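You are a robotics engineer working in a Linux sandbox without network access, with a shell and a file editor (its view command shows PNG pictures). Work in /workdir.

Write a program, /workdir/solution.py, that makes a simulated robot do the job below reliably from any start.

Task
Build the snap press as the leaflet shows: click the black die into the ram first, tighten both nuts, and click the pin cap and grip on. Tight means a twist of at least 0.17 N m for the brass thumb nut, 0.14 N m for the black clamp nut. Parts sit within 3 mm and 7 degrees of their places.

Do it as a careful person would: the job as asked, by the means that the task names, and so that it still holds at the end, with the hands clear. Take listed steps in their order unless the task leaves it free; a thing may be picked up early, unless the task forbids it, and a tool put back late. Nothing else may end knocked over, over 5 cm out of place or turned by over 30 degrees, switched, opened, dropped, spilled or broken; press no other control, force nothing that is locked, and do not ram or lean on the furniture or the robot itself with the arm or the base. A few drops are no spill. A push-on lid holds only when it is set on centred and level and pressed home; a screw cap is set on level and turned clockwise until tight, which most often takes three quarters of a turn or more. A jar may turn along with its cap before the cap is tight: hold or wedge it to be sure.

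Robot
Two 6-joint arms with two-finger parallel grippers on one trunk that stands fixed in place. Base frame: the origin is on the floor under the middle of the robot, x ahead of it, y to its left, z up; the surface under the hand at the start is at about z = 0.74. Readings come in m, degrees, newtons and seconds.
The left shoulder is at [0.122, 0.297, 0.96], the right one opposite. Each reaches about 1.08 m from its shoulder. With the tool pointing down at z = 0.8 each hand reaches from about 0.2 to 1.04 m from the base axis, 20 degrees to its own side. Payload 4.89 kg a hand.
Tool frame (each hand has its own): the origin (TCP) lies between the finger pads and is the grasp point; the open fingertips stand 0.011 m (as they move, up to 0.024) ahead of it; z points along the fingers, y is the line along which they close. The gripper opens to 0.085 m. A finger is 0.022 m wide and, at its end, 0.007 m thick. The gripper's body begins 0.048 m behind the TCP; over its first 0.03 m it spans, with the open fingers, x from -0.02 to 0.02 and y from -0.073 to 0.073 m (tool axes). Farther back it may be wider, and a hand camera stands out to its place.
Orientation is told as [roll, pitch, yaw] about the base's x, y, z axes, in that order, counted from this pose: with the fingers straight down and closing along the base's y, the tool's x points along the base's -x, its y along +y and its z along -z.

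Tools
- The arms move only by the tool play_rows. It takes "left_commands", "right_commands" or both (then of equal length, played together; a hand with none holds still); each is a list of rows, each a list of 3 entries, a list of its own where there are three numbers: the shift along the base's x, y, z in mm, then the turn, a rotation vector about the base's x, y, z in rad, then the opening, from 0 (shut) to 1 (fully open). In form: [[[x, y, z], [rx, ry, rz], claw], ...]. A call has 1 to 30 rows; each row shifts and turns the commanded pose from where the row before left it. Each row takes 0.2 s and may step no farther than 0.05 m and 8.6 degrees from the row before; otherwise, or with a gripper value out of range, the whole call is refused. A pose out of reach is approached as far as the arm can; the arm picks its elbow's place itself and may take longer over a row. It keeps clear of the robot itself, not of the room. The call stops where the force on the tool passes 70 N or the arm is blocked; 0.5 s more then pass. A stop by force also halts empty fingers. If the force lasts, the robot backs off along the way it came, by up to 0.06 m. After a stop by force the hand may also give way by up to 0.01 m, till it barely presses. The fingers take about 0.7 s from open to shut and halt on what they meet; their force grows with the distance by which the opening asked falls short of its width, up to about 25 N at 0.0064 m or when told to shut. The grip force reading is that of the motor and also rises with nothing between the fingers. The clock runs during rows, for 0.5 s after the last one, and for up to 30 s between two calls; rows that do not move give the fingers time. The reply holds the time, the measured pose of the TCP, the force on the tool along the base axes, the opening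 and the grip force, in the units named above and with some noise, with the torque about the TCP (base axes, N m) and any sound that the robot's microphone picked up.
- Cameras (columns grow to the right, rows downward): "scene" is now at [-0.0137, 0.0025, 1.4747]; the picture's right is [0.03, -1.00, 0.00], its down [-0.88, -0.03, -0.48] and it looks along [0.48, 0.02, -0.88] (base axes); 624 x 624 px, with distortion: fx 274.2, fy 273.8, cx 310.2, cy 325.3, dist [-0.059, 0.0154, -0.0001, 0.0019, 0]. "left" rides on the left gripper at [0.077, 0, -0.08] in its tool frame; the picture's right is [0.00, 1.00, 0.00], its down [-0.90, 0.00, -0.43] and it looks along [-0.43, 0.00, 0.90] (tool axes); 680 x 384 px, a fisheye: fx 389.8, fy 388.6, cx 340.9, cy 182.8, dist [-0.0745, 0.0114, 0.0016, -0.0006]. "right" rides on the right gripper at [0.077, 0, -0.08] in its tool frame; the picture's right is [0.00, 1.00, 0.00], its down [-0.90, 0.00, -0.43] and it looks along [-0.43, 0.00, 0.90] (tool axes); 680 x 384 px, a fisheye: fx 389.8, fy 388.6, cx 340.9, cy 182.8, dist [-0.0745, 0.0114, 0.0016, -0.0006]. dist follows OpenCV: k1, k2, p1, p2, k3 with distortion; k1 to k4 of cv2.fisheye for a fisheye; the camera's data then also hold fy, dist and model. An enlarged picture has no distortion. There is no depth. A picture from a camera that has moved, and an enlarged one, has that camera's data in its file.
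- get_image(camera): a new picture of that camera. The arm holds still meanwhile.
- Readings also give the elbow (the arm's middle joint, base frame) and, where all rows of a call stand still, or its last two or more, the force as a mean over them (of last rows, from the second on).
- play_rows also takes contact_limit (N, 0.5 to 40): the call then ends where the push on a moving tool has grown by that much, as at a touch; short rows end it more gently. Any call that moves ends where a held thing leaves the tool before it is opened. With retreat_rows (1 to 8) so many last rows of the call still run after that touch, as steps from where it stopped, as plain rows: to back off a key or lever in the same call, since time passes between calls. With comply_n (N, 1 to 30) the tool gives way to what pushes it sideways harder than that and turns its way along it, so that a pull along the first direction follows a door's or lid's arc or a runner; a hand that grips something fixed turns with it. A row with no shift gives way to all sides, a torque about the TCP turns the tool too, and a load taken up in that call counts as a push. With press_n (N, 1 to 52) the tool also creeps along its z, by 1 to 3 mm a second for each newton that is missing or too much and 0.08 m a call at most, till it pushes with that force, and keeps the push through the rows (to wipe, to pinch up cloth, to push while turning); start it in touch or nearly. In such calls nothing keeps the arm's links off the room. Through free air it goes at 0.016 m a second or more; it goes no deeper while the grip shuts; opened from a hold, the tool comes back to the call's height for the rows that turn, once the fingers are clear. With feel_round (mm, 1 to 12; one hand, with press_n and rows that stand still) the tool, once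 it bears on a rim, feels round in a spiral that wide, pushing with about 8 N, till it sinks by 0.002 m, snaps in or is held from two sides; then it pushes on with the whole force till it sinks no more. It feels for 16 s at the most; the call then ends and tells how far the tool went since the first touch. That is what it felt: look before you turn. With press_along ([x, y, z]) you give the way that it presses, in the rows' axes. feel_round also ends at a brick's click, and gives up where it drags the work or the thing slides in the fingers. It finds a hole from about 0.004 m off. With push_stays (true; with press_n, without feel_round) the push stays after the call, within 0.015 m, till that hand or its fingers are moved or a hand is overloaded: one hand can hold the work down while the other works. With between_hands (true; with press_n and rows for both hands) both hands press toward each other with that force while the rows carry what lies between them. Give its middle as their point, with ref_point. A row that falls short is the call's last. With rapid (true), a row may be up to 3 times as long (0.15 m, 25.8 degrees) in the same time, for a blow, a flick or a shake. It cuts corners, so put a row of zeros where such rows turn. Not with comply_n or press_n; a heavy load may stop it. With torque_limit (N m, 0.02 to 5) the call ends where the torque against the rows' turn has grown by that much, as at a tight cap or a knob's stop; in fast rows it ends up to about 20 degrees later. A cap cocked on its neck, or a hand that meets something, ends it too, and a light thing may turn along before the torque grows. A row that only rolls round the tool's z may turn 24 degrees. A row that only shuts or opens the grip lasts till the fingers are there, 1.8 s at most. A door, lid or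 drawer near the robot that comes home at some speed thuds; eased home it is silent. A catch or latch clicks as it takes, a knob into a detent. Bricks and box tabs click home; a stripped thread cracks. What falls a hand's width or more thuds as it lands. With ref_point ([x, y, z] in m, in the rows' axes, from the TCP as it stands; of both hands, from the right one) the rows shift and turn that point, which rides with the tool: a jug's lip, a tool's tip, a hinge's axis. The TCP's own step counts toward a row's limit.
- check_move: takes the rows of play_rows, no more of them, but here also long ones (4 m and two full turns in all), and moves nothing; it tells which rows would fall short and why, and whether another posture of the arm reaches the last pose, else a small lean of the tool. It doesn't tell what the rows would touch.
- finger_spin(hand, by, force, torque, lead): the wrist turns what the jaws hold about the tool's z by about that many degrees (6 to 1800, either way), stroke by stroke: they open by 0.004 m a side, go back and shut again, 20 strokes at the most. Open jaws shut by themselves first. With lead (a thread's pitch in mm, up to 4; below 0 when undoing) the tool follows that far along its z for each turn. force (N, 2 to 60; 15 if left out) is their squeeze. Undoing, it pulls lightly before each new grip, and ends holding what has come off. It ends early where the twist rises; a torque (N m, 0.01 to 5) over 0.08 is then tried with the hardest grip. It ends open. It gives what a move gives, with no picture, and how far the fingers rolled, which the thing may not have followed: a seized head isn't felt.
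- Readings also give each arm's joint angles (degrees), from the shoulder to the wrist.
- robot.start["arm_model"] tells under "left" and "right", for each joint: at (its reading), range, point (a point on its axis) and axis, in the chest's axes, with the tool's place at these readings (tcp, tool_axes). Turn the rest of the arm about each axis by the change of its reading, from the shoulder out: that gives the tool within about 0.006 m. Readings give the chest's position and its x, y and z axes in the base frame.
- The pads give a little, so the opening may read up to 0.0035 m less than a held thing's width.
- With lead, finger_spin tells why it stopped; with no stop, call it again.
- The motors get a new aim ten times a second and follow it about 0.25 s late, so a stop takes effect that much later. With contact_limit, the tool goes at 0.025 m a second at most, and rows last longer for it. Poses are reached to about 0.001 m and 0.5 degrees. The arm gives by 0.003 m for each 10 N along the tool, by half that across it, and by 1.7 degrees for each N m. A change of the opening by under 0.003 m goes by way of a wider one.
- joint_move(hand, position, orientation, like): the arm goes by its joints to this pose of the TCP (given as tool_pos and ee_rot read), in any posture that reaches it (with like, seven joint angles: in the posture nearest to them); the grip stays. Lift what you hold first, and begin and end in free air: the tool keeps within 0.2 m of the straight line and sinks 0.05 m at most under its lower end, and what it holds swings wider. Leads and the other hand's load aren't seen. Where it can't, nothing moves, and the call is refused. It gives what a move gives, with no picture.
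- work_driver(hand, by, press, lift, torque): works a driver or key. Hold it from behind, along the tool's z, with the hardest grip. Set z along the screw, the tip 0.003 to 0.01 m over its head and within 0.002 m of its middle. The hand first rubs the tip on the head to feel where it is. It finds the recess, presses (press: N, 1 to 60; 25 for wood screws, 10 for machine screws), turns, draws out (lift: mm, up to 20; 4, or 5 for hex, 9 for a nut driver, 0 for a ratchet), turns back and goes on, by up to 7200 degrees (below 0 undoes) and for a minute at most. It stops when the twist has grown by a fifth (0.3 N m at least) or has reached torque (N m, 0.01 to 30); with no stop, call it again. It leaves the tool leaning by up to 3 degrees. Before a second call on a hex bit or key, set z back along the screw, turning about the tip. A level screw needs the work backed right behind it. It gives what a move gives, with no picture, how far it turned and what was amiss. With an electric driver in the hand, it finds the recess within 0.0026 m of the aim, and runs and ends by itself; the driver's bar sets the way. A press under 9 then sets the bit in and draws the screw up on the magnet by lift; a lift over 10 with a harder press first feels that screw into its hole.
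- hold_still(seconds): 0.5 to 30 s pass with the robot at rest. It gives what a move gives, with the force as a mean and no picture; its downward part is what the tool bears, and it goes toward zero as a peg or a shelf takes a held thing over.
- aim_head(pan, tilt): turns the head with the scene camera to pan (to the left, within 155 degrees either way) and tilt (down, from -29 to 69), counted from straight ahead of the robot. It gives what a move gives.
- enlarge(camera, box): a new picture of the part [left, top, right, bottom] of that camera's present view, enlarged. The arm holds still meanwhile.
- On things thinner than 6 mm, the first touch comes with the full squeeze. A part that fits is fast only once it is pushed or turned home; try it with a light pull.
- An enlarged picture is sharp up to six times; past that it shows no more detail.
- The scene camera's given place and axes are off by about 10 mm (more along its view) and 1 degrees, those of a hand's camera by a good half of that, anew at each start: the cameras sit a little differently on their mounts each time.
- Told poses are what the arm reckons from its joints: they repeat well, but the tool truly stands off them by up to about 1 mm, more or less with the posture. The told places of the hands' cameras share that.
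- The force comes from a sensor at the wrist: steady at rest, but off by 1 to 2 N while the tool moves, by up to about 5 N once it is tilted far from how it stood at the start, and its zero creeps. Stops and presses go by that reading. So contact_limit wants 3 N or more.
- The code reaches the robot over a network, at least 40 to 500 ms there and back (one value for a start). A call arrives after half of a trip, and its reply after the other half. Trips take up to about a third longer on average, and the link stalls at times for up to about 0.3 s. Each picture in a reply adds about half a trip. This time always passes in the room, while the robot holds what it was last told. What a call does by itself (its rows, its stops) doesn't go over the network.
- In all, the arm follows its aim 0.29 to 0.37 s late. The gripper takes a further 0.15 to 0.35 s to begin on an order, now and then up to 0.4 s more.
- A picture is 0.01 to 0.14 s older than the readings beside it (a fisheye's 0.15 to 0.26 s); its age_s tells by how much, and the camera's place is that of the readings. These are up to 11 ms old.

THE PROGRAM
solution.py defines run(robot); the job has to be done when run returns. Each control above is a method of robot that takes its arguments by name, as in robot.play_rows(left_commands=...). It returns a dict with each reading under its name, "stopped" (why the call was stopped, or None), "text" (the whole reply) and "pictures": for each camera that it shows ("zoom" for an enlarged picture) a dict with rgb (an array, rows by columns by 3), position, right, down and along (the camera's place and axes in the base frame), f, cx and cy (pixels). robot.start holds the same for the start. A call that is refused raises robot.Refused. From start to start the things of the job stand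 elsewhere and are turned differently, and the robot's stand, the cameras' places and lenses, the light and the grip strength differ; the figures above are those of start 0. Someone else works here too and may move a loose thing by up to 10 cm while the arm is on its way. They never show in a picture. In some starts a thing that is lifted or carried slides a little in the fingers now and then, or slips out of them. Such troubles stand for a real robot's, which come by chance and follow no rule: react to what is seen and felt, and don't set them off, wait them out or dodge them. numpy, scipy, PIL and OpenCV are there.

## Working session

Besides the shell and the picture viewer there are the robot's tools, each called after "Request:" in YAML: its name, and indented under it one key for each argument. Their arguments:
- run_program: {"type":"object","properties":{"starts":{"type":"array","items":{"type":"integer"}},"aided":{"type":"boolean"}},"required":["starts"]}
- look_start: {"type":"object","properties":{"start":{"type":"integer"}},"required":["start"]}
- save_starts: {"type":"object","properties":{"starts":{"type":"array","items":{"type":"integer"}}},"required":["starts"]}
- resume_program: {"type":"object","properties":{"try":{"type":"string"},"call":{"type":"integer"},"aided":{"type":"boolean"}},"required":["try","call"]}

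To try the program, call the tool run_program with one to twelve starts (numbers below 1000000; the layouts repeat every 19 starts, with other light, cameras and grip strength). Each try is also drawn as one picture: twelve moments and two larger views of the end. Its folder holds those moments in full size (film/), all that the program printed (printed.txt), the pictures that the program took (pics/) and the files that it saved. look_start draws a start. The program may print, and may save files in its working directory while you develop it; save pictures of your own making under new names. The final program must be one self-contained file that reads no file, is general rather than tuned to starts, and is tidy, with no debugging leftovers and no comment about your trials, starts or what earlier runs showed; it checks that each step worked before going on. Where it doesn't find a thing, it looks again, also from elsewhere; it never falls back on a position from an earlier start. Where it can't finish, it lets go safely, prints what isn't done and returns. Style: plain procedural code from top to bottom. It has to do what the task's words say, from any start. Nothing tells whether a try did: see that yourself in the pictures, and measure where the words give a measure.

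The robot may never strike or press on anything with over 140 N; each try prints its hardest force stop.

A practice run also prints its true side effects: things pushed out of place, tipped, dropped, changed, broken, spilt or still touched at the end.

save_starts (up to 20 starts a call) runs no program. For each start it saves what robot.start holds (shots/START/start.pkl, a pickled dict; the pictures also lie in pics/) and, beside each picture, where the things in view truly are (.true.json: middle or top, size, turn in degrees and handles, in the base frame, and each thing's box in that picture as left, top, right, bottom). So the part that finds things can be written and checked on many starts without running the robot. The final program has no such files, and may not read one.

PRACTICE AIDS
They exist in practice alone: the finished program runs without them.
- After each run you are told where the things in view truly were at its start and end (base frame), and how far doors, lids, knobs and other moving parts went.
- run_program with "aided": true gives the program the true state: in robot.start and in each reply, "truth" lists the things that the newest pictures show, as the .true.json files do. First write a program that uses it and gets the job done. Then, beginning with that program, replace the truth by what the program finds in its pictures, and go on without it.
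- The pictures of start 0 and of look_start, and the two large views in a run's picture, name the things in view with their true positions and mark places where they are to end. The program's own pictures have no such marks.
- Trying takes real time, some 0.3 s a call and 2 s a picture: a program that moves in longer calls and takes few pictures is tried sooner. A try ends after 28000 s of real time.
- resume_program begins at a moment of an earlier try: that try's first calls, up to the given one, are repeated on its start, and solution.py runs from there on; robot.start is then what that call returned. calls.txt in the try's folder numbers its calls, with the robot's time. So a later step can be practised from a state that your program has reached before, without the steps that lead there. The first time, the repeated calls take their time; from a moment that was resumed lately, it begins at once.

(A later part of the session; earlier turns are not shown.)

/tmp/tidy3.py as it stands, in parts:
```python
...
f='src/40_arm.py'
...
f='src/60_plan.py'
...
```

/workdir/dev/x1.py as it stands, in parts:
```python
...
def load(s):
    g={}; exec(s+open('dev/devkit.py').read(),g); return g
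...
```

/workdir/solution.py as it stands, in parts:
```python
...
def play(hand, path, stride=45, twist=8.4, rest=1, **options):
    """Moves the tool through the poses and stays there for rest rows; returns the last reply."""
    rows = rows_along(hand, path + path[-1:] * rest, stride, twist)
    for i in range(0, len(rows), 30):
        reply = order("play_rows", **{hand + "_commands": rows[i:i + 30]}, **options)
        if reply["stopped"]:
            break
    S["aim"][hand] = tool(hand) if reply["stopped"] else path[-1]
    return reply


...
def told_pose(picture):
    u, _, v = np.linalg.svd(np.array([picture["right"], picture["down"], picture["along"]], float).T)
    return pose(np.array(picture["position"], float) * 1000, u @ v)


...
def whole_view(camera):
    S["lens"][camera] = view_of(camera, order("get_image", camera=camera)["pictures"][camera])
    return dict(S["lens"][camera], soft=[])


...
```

Request:
run_program:
  starts: [190000,190001,190010,190012,190013,190017,190004,190006,190011,190014,190016,190018]

```text
start 190000: the program ran to its end; ended at 1290 s after 614 calls; force stops 0; side effects: none; picture: runs/056_start190000/film.png
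truly, at the start (base frame, m): brass die middle [0.364, 0.365, 0.761], turned -71.0 degrees; edge guide middle [0.243, 0.252, 0.76], turned 70.0 degrees; press head middle [0.45, 0.092, 0.796], turned -89.0 degrees; return spring middle [0.412, 0.3, 0.763], turned -34.0 degrees; ram middle [0.375, 0.215, 0.785], turned -57.0 degrees; press lever middle [0.507, -0.232, 0.771], turned 0.0 degrees; pivot pin middle [0.407, -0.253, 0.767], turned -102.0 degrees; brass thumb nut middle [0.222, -0.019, 0.749], turned -101.0 degrees; black clamp nut middle [0.274, -0.227, 0.757], turned 47.0 degrees; black die middle [0.447, 0.361, 0.761], turned -169.0 degrees; lever grip middle [0.428, -0.386, 0.779], turned 120.0 degrees; pin cap middle [0.288, -0.036, 0.757], turned 54.0 degrees; snap press leaflet middle [0.707, -0.088, 0.873], turned -102.0 degrees; press frame middle [0.437, -0.05, 0.809], turned -90.0 degrees; snap press kit board middle [0.407, -0.05, 0.755], turned -90.0 degrees
truly, at the end (base frame, m): brass die middle [0.388, -0.05, 0.779], turned -117.0 degrees; edge guide middle [0.428, -0.05, 0.779], turned -90.0 degrees; press head middle [0.438, -0.05, 0.87], turned -90.0 degrees; return spring middle [0.387, -0.05, 0.871], turned -27.0 degrees; ram middle [0.387, -0.05, 0.859], turned -169.0 degrees; press lever middle [0.352, -0.051, 0.902], turned -89.0 degrees; pivot pin middle [0.425, -0.053, 0.905], turned -35.0 degrees; brass thumb nut middle [0.431, -0.092, 0.778], turned -139.0 degrees; black clamp nut middle [0.488, -0.05, 0.868], turned -26.0 degrees; black die middle [0.388, -0.05, 0.82], turned -75.0 degrees; lever grip middle [0.27, -0.052, 0.898], turned 88.0 degrees; pin cap middle [0.424, -0.027, 0.905], turned 1.0 degrees
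The thumb nut takes a twist of 0.40 N m.
The clamp nut takes a twist of 0.35 N m.
The snap press is built.

start 190001: the program ran to its end; ended at 1485 s after 660 calls; force stops 0; side effects: none; picture: runs/056_start190001/film.png
truly, at the start (base frame, m): brass die middle [0.558, 0.378, 0.761], turned -156.0 degrees; edge guide middle [0.533, 0.138, 0.763], turned 45.0 degrees; press head middle [0.68, 0.266, 0.793], turned -133.0 degrees; return spring middle [0.456, 0.314, 0.763], turned -83.0 degrees; ram middle [0.465, 0.239, 0.785], turned 61.0 degrees; press lever middle [0.607, -0.232, 0.771], turned 0.0 degrees; pivot pin middle [0.507, -0.253, 0.767], turned -101.0 degrees; brass thumb nut middle [0.333, -0.405, 0.749], turned -124.0 degrees; black clamp nut middle [0.608, -0.355, 0.757], turned -21.0 degrees; black die middle [0.386, 0.344, 0.761], turned -14.0 degrees; lever grip middle [0.325, -0.304, 0.77], turned 0.0 degrees; pin cap middle [0.554, -0.265, 0.757], turned 138.0 degrees; press frame middle [0.537, -0.05, 0.809], turned -90.0 degrees; snap press kit board middle [0.507, -0.05, 0.755], turned -90.0 degrees; snap press leaflet middle [0.795, -0.049, 0.873], turned -86.0 degrees
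truly, at the end (base frame, m): brass die middle [0.489, -0.05, 0.779], turned 156.0 degrees; edge guide middle [0.529, -0.05, 0.779], turned -90.0 degrees; press head middle [0.538, -0.05, 0.87], turned -90.0 degrees; return spring middle [0.487, -0.05, 0.871], turned -59.0 degrees; ram middle [0.488, -0.05, 0.859], turned 108.0 degrees; press lever middle [0.453, -0.049, 0.902], turned -90.0 degrees; pivot pin middle [0.525, -0.053, 0.905], turned -179.0 degrees; brass thumb nut middle [0.531, -0.092, 0.778], turned -121.0 degrees; black clamp nut middle [0.588, -0.05, 0.868], turned 17.0 degrees; black die middle [0.489, -0.05, 0.82], turned 173.0 degrees; lever grip middle [0.37, -0.049, 0.898], turned 96.0 degrees; pin cap middle [0.525, -0.027, 0.905], turned 0.0 degrees
The thumb nut has slipped from the fingers.
The thumb nut takes a twist of 0.37 N m.
The clamp nut takes a twist of 0.31 N m.
The lever has slipped from the fingers.
The snap press is built.

start 190010: the program ran to its end; ended at 1552 s after 690 calls; force stops 0; side effects: none; picture: runs/056_start190010/film.png
truly, at the start (base frame, m): brass die middle [0.393, -0.081, 0.761], turned 148.0 degrees; edge guide middle [0.448, 0.4, 0.76], turned 22.0 degrees; press head middle [0.387, 0.223, 0.796], turned -105.0 degrees; return spring middle [0.69, 0.24, 0.754], turned -132.0 degrees; ram middle [0.594, 0.427, 0.751], turned 178.0 degrees; press lever middle [0.607, -0.232, 0.771], turned 0.0 degrees; pivot pin middle [0.507, -0.253, 0.767], turned -103.0 degrees; brass thumb nut middle [0.331, -0.185, 0.749], turned -38.0 degrees; black clamp nut middle [0.665, -0.523, 0.749], turned 138.0 degrees; black die middle [0.311, 0.325, 0.748], turned 125.0 degrees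; lever grip middle [0.445, -0.46, 0.779], turned -158.0 degrees; pin cap middle [0.536, -0.201, 0.757], turned -164.0 degrees; press frame middle [0.537, -0.05, 0.809], turned -90.0 degrees; snap press kit board middle [0.507, -0.05, 0.755], turned -90.0 degrees; snap press leaflet middle [0.82, -0.019, 0.873], turned -91.0 degrees
truly, at the end (base frame, m): brass die middle [0.489, -0.049, 0.779], turned 169.0 degrees; edge guide middle [0.529, -0.048, 0.779], turned -90.0 degrees; press head middle [0.538, -0.049, 0.87], turned -90.0 degrees; return spring middle [0.487, -0.048, 0.871], turned -150.0 degrees; ram middle [0.488, -0.048, 0.859], turned 165.0 degrees; press lever middle [0.452, -0.049, 0.902], turned -90.0 degrees; pivot pin middle [0.524, -0.052, 0.904], turned -2.0 degrees; brass thumb nut middle [0.531, -0.091, 0.778], turned 61.0 degrees; black clamp nut middle [0.588, -0.049, 0.868], turned -140.0 degrees; black die middle [0.489, -0.048, 0.82], turned 66.0 degrees; lever grip middle [0.369, -0.049, 0.899], turned -90.0 degrees; pin cap middle [0.524, -0.026, 0.905], turned 179.0 degrees
The ram has slipped from the fingers.
The thumb nut has slipped from the fingers.
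The thumb nut takes a twist of 0.38 N m.
The clamp nut takes a twist of 0.34 N m.
The ram with die has slipped from the fingers.
The snap press is built.

start 190012: the program ran to its end; ended at 1661 s after 667 calls; force stops 0; side effects: none; picture: runs/056_start190012/film.png
truly, at the start (base frame, m): brass die middle [0.528, 0.069, 0.761], turned -43.0 degrees; edge guide middle [0.336, -0.008, 0.76], turned 119.0 degrees; press head middle [0.555, 0.211, 0.796], turned 124.0 degrees; return spring middle [0.509, 0.376, 0.763], turned 155.0 degrees; ram middle [0.616, 0.373, 0.785], turned 135.0 degrees; press lever middle [0.607, -0.232, 0.771], turned 0.0 degrees; pivot pin middle [0.507, -0.253, 0.767], turned -103.0 degrees; brass thumb nut middle [0.634, -0.359, 0.757], turned -168.0 degrees; black clamp nut middle [0.45, -0.289, 0.757], turned -152.0 degrees; black die middle [0.587, 0.309, 0.761], turned 136.0 degrees; lever grip middle [0.488, -0.414, 0.779], turned 157.0 degrees; pin cap middle [0.429, -0.428, 0.757], turned -21.0 degrees; snap press leaflet middle [0.782, -0.081, 0.873], turned -91.0 degrees; press frame middle [0.537, -0.05, 0.809], turned -90.0 degrees; snap press kit board middle [0.507, -0.05, 0.755], turned -90.0 degrees
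truly, at the end (base frame, m): brass die middle [0.489, -0.05, 0.779], turned -45.0 degrees; edge guide middle [0.528, -0.05, 0.779], turned -90.0 degrees; press head middle [0.539, -0.05, 0.87], turned -90.0 degrees; return spring middle [0.487, -0.05, 0.871], turned 116.0 degrees; ram middle [0.488, -0.05, 0.859], turned 14.0 degrees; press lever middle [0.453, -0.05, 0.902], turned -89.0 degrees; pivot pin middle [0.525, -0.052, 0.905], turned -166.0 degrees; brass thumb nut middle [0.531, -0.092, 0.778], turned -166.0 degrees; black clamp nut middle [0.588, -0.05, 0.868], turned -96.0 degrees; black die middle [0.489, -0.05, 0.82], turned 11.0 degrees; lever grip middle [0.37, -0.051, 0.898], turned -82.0 degrees; pin cap middle [0.525, -0.027, 0.905], turned -1.0 degrees
The edge guide has slipped from the fingers.
The thumb nut takes a twist of 0.40 N m.
The clamp nut takes a twist of 0.37 N m.
The snap press is built.

start 190013: the program ran to its end; ended at 1323 s after 608 calls; force stops 0; side effects: none; picture: runs/056_start190013/film.png
truly, at the start (base frame, m): brass die middle [0.332, 0.18, 0.761], turned -112.0 degrees; edge guide middle [0.435, 0.056, 0.763], turned -7.0 degrees; press head middle [0.62, 0.271, 0.793], turned -27.0 degrees; return spring middle [0.422, 0.158, 0.763], turned 58.0 degrees; ram middle [0.469, 0.186, 0.785], turned 75.0 degrees; press lever middle [0.557, -0.232, 0.771], turned 0.0 degrees; pivot pin middle [0.457, -0.253, 0.767], turned -103.0 degrees; brass thumb nut middle [0.427, -0.465, 0.757], turned 56.0 degrees; black clamp nut middle [0.291, -0.041, 0.749], turned -67.0 degrees; black die middle [0.484, 0.39, 0.752], turned -3.0 degrees; lever grip middle [0.59, -0.452, 0.779],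 turned -88.0 degrees; pin cap middle [0.406, -0.162, 0.757], turned 174.0 degrees; press frame middle [0.487, -0.05, 0.809], turned -90.0 degrees; snap press leaflet middle [0.756, -0.07, 0.873], turned -83.0 degrees; snap press kit board middle [0.457, -0.05, 0.755], turned -90.0 degrees
truly, at the end (base frame, m): brass die middle [0.439, -0.049, 0.779], turned -137.0 degrees; edge guide middle [0.479, -0.049, 0.779], turned -90.0 degrees; press head middle [0.488, -0.049, 0.87], turned -90.0 degrees; return spring middle [0.438, -0.049, 0.871], turned 57.0 degrees; ram middle [0.438, -0.049, 0.859], turned 136.0 degrees; press lever middle [0.403, -0.05, 0.902], turned -89.0 degrees; pivot pin middle [0.475, -0.052, 0.905], turned -170.0 degrees; brass thumb nut middle [0.481, -0.091, 0.778], turned -48.0 degrees; black clamp nut middle [0.538, -0.049, 0.868], turned -13.0 degrees; black die middle [0.439, -0.049, 0.82], turned -37.0 degrees; lever grip middle [0.32, -0.052, 0.898], turned -91.0 degrees; pin cap middle [0.475, -0.026, 0.905], turned 2.0 degrees
The thumb nut takes a twist of 0.38 N m.
The clamp nut takes a twist of 0.33 N m.
The snap press is built.

start 190017: the program ran to its end; ended at 1283 s after 618 calls; force stops 0; side effects: none; picture: runs/056_start190017/film.png
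truly, at the start (base frame, m): brass die middle [0.537, 0.266, 0.761], turned 31.0 degrees; edge guide middle [0.305, 0.1, 0.761], turned 74.0 degrees; press head middle [0.555, 0.332, 0.796], turned -95.0 degrees; return spring middle [0.534, 0.073, 0.763], turned 23.0 degrees; ram middle [0.417, 0.189, 0.785], turned 165.0 degrees; press lever middle [0.557, -0.232, 0.771], turned 0.0 degrees; pivot pin middle [0.457, -0.253, 0.767], turned -101.0 degrees; brass thumb nut middle [0.336, -0.02, 0.757], turned 62.0 degrees; black clamp nut middle [0.374, -0.336, 0.757], turned -177.0 degrees; black die middle [0.566, 0.16, 0.761], turned -145.0 degrees; lever grip middle [0.44, -0.443, 0.779], turned -61.0 degrees; pin cap middle [0.396, -0.393, 0.757], turned -134.0 degrees; snap press leaflet middle [0.753, -0.063, 0.873], turned -90.0 degrees; press frame middle [0.487, -0.05, 0.809], turned -90.0 degrees; snap press kit board middle [0.457, -0.05, 0.755], turned -90.0 degrees
truly, at the end (base frame, m): brass die middle [0.437, -0.049, 0.779], turned -69.0 degrees; edge guide middle [0.477, -0.05, 0.779], turned -90.0 degrees; press head middle [0.488, -0.049, 0.87], turned -90.0 degrees; return spring middle [0.436, -0.049, 0.871], turned 17.0 degrees; ram middle [0.437, -0.049, 0.859], turned -34.0 degrees; press lever middle [0.401, -0.049, 0.902], turned -90.0 degrees; pivot pin middle [0.474, -0.052, 0.904], turned -162.0 degrees; brass thumb nut middle [0.48, -0.091, 0.778], turned 56.0 degrees; black clamp nut middle [0.537, -0.05, 0.868], turned -108.0 degrees; black die middle [0.438, -0.049, 0.82], turned -90.0 degrees; lever grip middle [0.318, -0.048, 0.899], turned -96.0 degrees; pin cap middle [0.474, -0.026, 0.905], turned 178.0 degrees
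The thumb nut takes a twist of 0.38 N m.
The clamp nut takes a twist of 0.40 N m.
The snap press is built.

start 190004: the program ran to its end; ended at 1318 s after 640 calls; force stops 0; side effects: none; picture: runs/056_start190004/film.png
truly, at the start (base frame, m): brass die middle [0.538, 0.204, 0.761], turned -179.0 degrees; edge guide middle [0.725, 0.266, 0.759], turned 113.0 degrees; press head middle [0.496, 0.405, 0.793], turned 73.0 degrees; return spring middle [0.719, 0.087, 0.751], turned -89.0 degrees; ram middle [0.65, 0.068, 0.785], turned 24.0 degrees; press lever middle [0.657, -0.232, 0.771], turned 0.0 degrees; pivot pin middle [0.557, -0.253, 0.767], turned -103.0 degrees; brass thumb nut middle [0.601, 0.079, 0.757], turned -10.0 degrees; black clamp nut middle [0.499, -0.421, 0.757], turned -88.0 degrees; black die middle [0.398, -0.054, 0.747], turned -90.0 degrees; lever grip middle [0.512, -0.151, 0.779], turned 60.0 degrees; pin cap middle [0.463, -0.033, 0.757], turned 110.0 degrees; press frame middle [0.587, -0.05, 0.809], turned -90.0 degrees; snap press leaflet middle [0.841, -0.071, 0.873], turned -91.0 degrees; snap press kit board middle [0.557, -0.05, 0.755], turned -90.0 degrees
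truly, at the end (base frame, m): brass die middle [0.539, -0.049, 0.779], turned 163.0 degrees; edge guide middle [0.579, -0.049, 0.779], turned -91.0 degrees; press head middle [0.589, -0.049, 0.87], turned -90.0 degrees; return spring middle [0.538, -0.049, 0.871], turned 92.0 degrees; ram middle [0.538, -0.049, 0.859], turned -128.0 degrees; press lever middle [0.503, -0.049, 0.902], turned -89.0 degrees; pivot pin middle [0.576, -0.051, 0.905], turned -7.0 degrees; brass thumb nut middle [0.582, -0.091, 0.778], turned -38.0 degrees; black clamp nut middle [0.639, -0.049, 0.868], turned -16.0 degrees; black die middle [0.54, -0.049, 0.82], turned 66.0 degrees; lever grip middle [0.421, -0.05, 0.898], turned 91.0 degrees; pin cap middle [0.575, -0.026, 0.905], turned 1.0 degrees
The thumb nut takes a twist of 0.37 N m.
The clamp nut takes a twist of 0.34 N m.
The snap press is built.

start 190006: the program ran to its end; ended at 1381 s after 637 calls; force stops 0; side effects: none; picture: runs/056_start190006/film.png
truly, at the start (base frame, m): brass die middle [0.253, -0.014, 0.752], turned 80.0 degrees; edge guide middle [0.359, 0.448, 0.763], turned 126.0 degrees; press head middle [0.426, 0.195, 0.796], turned -135.0 degrees; return spring middle [0.311, 0.111, 0.763], turned -162.0 degrees; ram middle [0.218, 0.248, 0.776], turned 157.0 degrees; press lever middle [0.507, -0.132, 0.771], turned 0.0 degrees; pivot pin middle [0.407, -0.153, 0.767], turned -103.0 degrees; brass thumb nut middle [0.437, -0.071, 0.757], turned 138.0 degrees; black clamp nut middle [0.412, -0.278, 0.757], turned 58.0 degrees; black die middle [0.506, 0.346, 0.761], turned -86.0 degrees; lever grip middle [0.447, -0.41, 0.752], turned 179.0 degrees; pin cap middle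 [0.313, -0.216, 0.757], turned 139.0 degrees; snap press leaflet middle [0.717, 0.063, 0.873], turned -100.0 degrees; press frame middle [0.437, 0.05, 0.809], turned -90.0 degrees; snap press kit board middle [0.407, 0.05, 0.755], turned -90.0 degrees
truly, at the end (base frame, m): brass die middle [0.388, 0.049, 0.779], turned 84.0 degrees; edge guide middle [0.428, 0.05, 0.779], turned -90.0 degrees; press head middle [0.438, 0.049, 0.87], turned -90.0 degrees; return spring middle [0.387, 0.049, 0.871], turned 125.0 degrees; ram middle [0.387, 0.05, 0.859], turned 35.0 degrees; press lever middle [0.353, 0.049, 0.902], turned -89.0 degrees; pivot pin middle [0.425, 0.047, 0.905], turned -164.0 degrees; brass thumb nut middle [0.431, 0.007, 0.778], turned 178.0 degrees; black clamp nut middle [0.488, 0.049, 0.868], turned 108.0 degrees; black die middle [0.388, 0.05, 0.82], turned -39.0 degrees; lever grip middle [0.27, 0.048, 0.898], turned 92.0 degrees; pin cap middle [0.425, 0.072, 0.905], turned -180.0 degrees
The thumb nut takes a twist of 0.38 N m.
The clamp nut takes a twist of 0.30 N m.
The snap press is built.

start 190011: the program ran to its end; ended at 1467 s after 705 calls; force stops 0; side effects: none; picture: runs/056_start190011/film.png
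truly, at the start (base frame, m): brass die middle [0.456, -0.021, 0.752], turned -11.0 degrees; edge guide middle [0.743, 0.29, 0.763], turned -76.0 degrees; press head middle [0.684, 0.138, 0.796], turned -84.0 degrees; return spring middle [0.433, 0.038, 0.751], turned -100.0 degrees; ram middle [0.591, 0.043, 0.785], turned 14.0 degrees; press lever middle [0.707, -0.282, 0.771], turned 0.0 degrees; pivot pin middle [0.607, -0.303, 0.767], turned -101.0 degrees; brass thumb nut middle [0.516, -0.193, 0.757], turned 66.0 degrees; black clamp nut middle [0.582, -0.226, 0.757], turned -16.0 degrees; black die middle [0.497, -0.078, 0.761], turned 53.0 degrees; lever grip middle [0.808, -0.37, 0.77], turned 177.0 degrees; pin cap middle [0.49, -0.353, 0.757], turned 142.0 degrees; press frame middle [0.637, -0.1, 0.809], turned -90.0 degrees; snap press kit board middle [0.607, -0.1, 0.755], turned -90.0 degrees; snap press leaflet middle [0.88, -0.106, 0.873], turned -93.0 degrees
truly, at the end (base frame, m): brass die middle [0.589, -0.1, 0.779], turned 46.0 degrees; edge guide middle [0.629, -0.099, 0.779], turned -90.0 degrees; press head middle [0.639, -0.099, 0.87], turned -90.0 degrees; return spring middle [0.588, -0.099, 0.871], turned -50.0 degrees; ram middle [0.588, -0.099, 0.859], turned -169.0 degrees; press lever middle [0.553, -0.099, 0.902], turned -90.0 degrees; pivot pin middle [0.626, -0.102, 0.905], turned -5.0 degrees; brass thumb nut middle [0.632, -0.141, 0.778], turned 45.0 degrees; black clamp nut middle [0.689, -0.1, 0.868], turned 46.0 degrees; black die middle [0.59, -0.099, 0.82], turned 133.0 degrees; lever grip middle [0.471, -0.1, 0.898], turned -89.0 degrees; pin cap middle [0.625, -0.077, 0.905], turned -179.0 degrees
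The edge guide has slipped from the fingers.
The thumb nut takes a twist of 0.40 N m.
The head has slipped from the fingers.
The head has slipped from the fingers.
The clamp nut takes a twist of 0.30 N m.
The cap has slipped from the fingers.
The snap press is built.

start 190014: the program ran to its end; ended at 1293 s after 617 calls; force stops 0; side effects: none; picture: runs/056_start190014/film.png
truly, at the start (base frame, m): brass die middle [0.335, 0.0, 0.761], turned 18.0 degrees; edge guide middle [0.343, 0.204, 0.763], turned -117.0 degrees; press head middle [0.547, 0.157, 0.796], turned 46.0 degrees; return spring middle [0.268, 0.082, 0.754], turned 141.0 degrees; ram middle [0.469, 0.256, 0.785], turned 146.0 degrees; press lever middle [0.557, -0.332, 0.771], turned 0.0 degrees; pivot pin middle [0.457, -0.353, 0.767], turned -101.0 degrees; brass thumb nut middle [0.267, -0.2, 0.749], turned -11.0 degrees; black clamp nut middle [0.563, -0.567, 0.757], turned 4.0 degrees; black die middle [0.332, 0.091, 0.761], turned -100.0 degrees; lever grip middle [0.402, -0.566, 0.779], turned 172.0 degrees; pin cap middle [0.366, -0.16, 0.757], turned 39.0 degrees; press frame middle [0.487, -0.15, 0.809], turned -90.0 degrees; snap press kit board middle [0.457, -0.15, 0.755], turned -90.0 degrees; snap press leaflet middle [0.76, -0.167, 0.873], turned -89.0 degrees
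truly, at the end (base frame, m): brass die middle [0.438, -0.149, 0.779], turned 15.0 degrees; edge guide middle [0.479, -0.148, 0.779], turned -90.0 degrees; press head middle [0.488, -0.149, 0.87], turned -90.0 degrees; return spring middle [0.437, -0.149, 0.871], turned 82.0 degrees; ram middle [0.437, -0.149, 0.859], turned 51.0 degrees; press lever middle [0.403, -0.149, 0.902], turned -89.0 degrees; pivot pin middle [0.475, -0.152, 0.905], turned -167.0 degrees; brass thumb nut middle [0.481, -0.191, 0.778], turned -32.0 degrees; black clamp nut middle [0.538, -0.149, 0.868], turned 59.0 degrees; black die middle [0.439, -0.149, 0.82], turned -95.0 degrees; lever grip middle [0.32, -0.15, 0.898], turned -88.0 degrees; pin cap middle [0.475, -0.126, 0.905], turned 0.0 degrees
The thumb nut takes a twist of 0.37 N m.
The clamp nut takes a twist of 0.30 N m.
The snap press is built.

start 190016: the program ran to its end; ended at 1518 s after 643 calls; force stops 0; side effects: none; picture: runs/056_start190016/film.png
truly, at the start (base frame, m): brass die middle [0.387, -0.187, 0.752], turned 174.0 degrees; edge guide middle [0.596, 0.195, 0.763], turned -106.0 degrees; press head middle [0.572, 0.341, 0.795], turned -124.0 degrees; return spring middle [0.739, 0.247, 0.754], turned -15.0 degrees; ram middle [0.399, 0.313, 0.776], turned -96.0 degrees; press lever middle [0.657, -0.282, 0.771], turned 0.0 degrees; pivot pin middle [0.557, -0.303, 0.767], turned -103.0 degrees; brass thumb nut middle [0.452, -0.346, 0.757], turned -38.0 degrees; black clamp nut middle [0.543, -0.402, 0.757], turned 86.0 degrees; black die middle [0.702, 0.038, 0.752], turned 170.0 degrees; lever grip middle [0.689, -0.473, 0.779], turned -19.0 degrees; pin cap middle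 [0.366, -0.261, 0.748], turned 31.0 degrees; snap press leaflet middle [0.85, -0.013, 0.873], turned -95.0 degrees
truly, at the end (base frame, m): brass die middle [0.539, -0.1, 0.779], turned 168.0 degrees; edge guide middle [0.58, -0.099, 0.779], turned -90.0 degrees; press head middle [0.589, -0.099, 0.87], turned -90.0 degrees; return spring middle [0.538, -0.099, 0.871], turned -29.0 degrees; ram middle [0.538, -0.099, 0.859], turned -118.0 degrees; press lever middle [0.504, -0.1, 0.902], turned -90.0 degrees; pivot pin middle [0.576, -0.102, 0.905], turned -167.0 degrees; brass thumb nut middle [0.582, -0.142, 0.778], turned -29.0 degrees; black clamp nut middle [0.639, -0.1, 0.868], turned 156.0 degrees; black die middle [0.539, -0.099, 0.82], turned -25.0 degrees; lever grip middle [0.421, -0.1, 0.898], turned 94.0 degrees; pin cap middle [0.575, -0.077, 0.905], turned 0.0 degrees
The thumb nut takes a twist of 0.37 N m.
The clamp nut takes a twist of 0.29 N m.
The ram with die has slipped from the fingers.
The snap press is built.

start 190018: the program ran to its end; ended at 1541 s after 670 calls; force stops 0; side effects: none; picture: runs/056_start190018/film.png
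truly, at the start (base frame, m): brass die middle [0.51, 0.076, 0.758], turned -61.0 degrees; edge guide middle [0.428, 0.037, 0.763], turned 103.0 degrees; press head middle [0.622, 0.202, 0.796], turned -86.0 degrees; return spring middle [0.609, 0.355, 0.754], turned -136.0 degrees; ram middle [0.623, 0.003, 0.785], turned -147.0 degrees; press lever middle [0.657, -0.282, 0.771], turned 0.0 degrees; pivot pin middle [0.557, -0.303, 0.767], turned -103.0 degrees; brass thumb nut middle [0.374, -0.334, 0.749], turned 45.0 degrees; black clamp nut middle [0.6, -0.54, 0.752], turned -101.0 degrees; black die middle [0.703, 0.083, 0.752], turned 41.0 degrees; lever grip middle [0.433, -0.257, 0.779], turned 78.0 degrees; pin cap middle [0.381, -0.275, 0.748], turned -31.0 degrees; press frame middle [0.587, -0.1, 0.809], turned -90.0 degrees; snap press kit board middle [0.557, -0.1, 0.755], turned -90.0 degrees; snap press leaflet middle [0.848, -0.103, 0.873], turned -95.0 degrees
truly, at the end (base frame, m): brass die middle [0.539, -0.1, 0.779], turned -120.0 degrees; edge guide middle [0.58, -0.101, 0.779], turned -90.0 degrees; press head middle [0.59, -0.1, 0.87], turned -90.0 degrees; return spring middle [0.538, -0.1, 0.871], turned 121.0 degrees; ram middle [0.539, -0.1, 0.859], turned 5.0 degrees; press lever middle [0.504, -0.101, 0.902], turned -89.0 degrees; pivot pin middle [0.576, -0.103, 0.905], turned -158.0 degrees; brass thumb nut middle [0.582, -0.142, 0.778], turned 43.0 degrees; black clamp nut middle [0.639, -0.1, 0.868], turned 42.0 degrees; black die middle [0.54, -0.1, 0.82], turned -123.0 degrees; lever grip middle [0.421, -0.102, 0.898], turned 90.0 degrees; pin cap middle [0.576, -0.077, 0.905], turned -180.0 degrees
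The thumb nut takes a twist of 0.36 N m.
The clamp nut takes a twist of 0.32 N m.
The snap press is built.
```

```bash
cd /workdir; cmp solution.py runs/056_start190001/solution.py && echo "same file as tried"; cp solution.py /tmp/final_056.py; grep -c slipped runs/056_*/printed.txt; grep -l Trouble runs/056_*/printed.txt; python3 - <<'E'
import glob,cv2,numpy as np,os,json,itertools
def tile(f,text,n=225):
    im=cv2.imread(f); s=n/max(im.shape[:2]); im=cv2.resize(im,None,fx=s,fy=s,interpolation=cv2.INTER_AREA)
    t=np.zeros((n+2,n+2,3),np.uint8); t[:im.shape[0],:im.shape[1]]=im; cv2.putText(t,text,(4,14),0,0.45,(0,255,255),1); return t
tiles=[]; lever=[]
for d in sorted(glob.glob('runs/056_*')):
    L=[l.split() for l in open(d+'/calls.txt')]
    pc=[int(l[0]) for l in L if l[3] in('enlarge','get_image')]
    files=sorted(f for f in glob.glob(d+'/pics/*.png') if not os.path.basename(f).startswith('000'))
    P=[np.array(json.load(open(f[:-4]+'.json'))['position'])*1000 for f in files]
    for i in range(len(pc)-1):
        between=[l[3] for l in L[pc[i]:pc[i+1]-1]]
        if P[i][2]<1200 and np.linalg.norm(P[i]-P[i+1])<12 and between.count('play_rows')>=4 and len(between)<=10:
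            print(d,pc[i],pc[i+1],len(between)); tiles+=[tile(files[j],f"{d[-6:]} {pc[j]}") for j in(i,i+1)]
    if d.endswith('190001'):
        i=[i for i in range(len(pc)-7) if pc[i+7]-pc[i]==7][-1]
        lever=[tile(files[j],f"{d[-6:]} {pc[j]}") for j in [*range(i-4,i),*range(i+8,i+12)]]
tiles=lever+tiles
while len(tiles)%8: tiles.append(np.zeros_like(tiles[0]))
cv2.imwrite('/tmp/check056.png',np.vstack([np.hstack(tiles[i:i+8]) for i in range(0,len(tiles),8)]))
E
```

```text
same file as tried
runs/056_start190000/printed.txt:0
runs/056_start190001/printed.txt:2
runs/056_start190004/printed.txt:0
runs/056_start190006/printed.txt:0
runs/056_start190010/printed.txt:3
runs/056_start190011/printed.txt:4
runs/056_start190012/printed.txt:1
runs/056_start190013/printed.txt:0
runs/056_start190014/printed.txt:0
runs/056_start190016/printed.txt:1
runs/056_start190017/printed.txt:0
runs/056_start190018/printed.txt:0
runs/056_start190012 518 525 6
runs/056_start190016 343 350 6
```

View /tmp/check056.png

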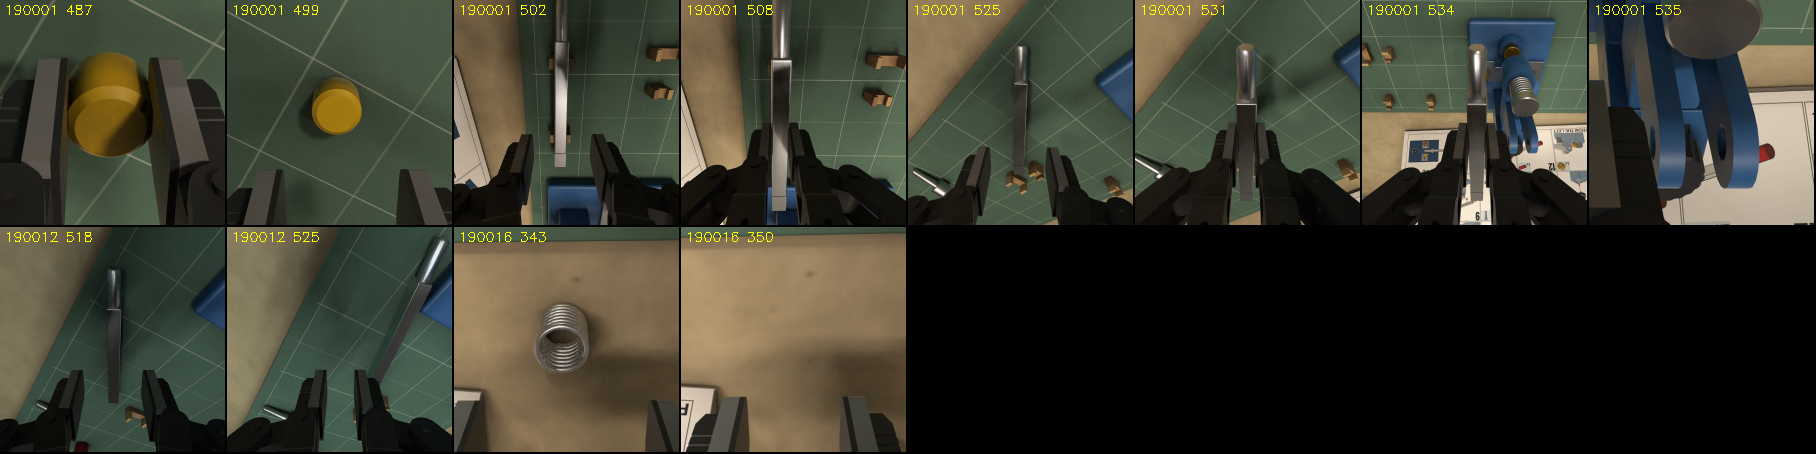

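View /workdir/runs/056_start190011/film.png

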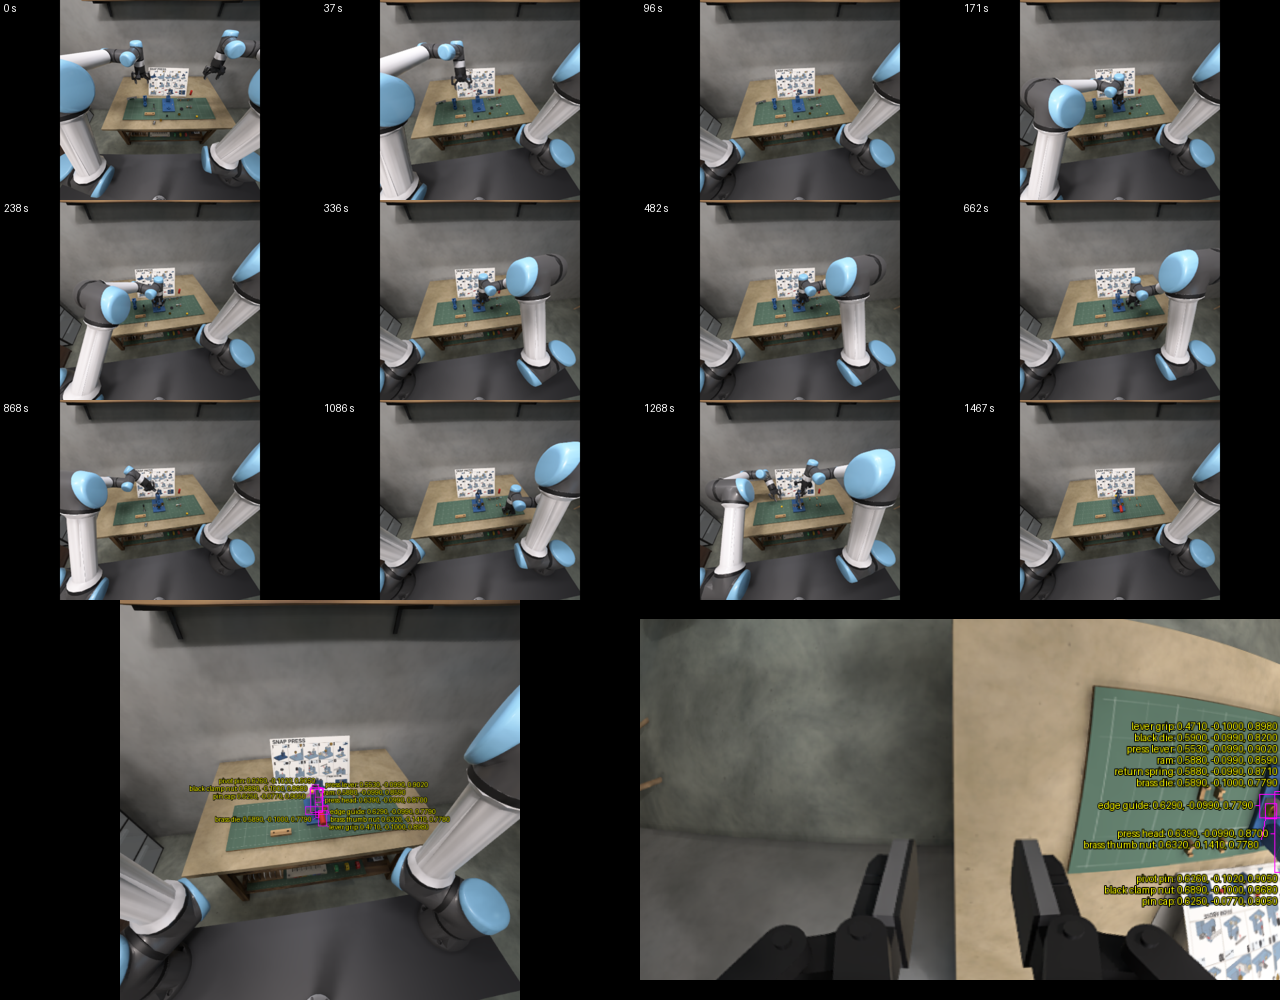

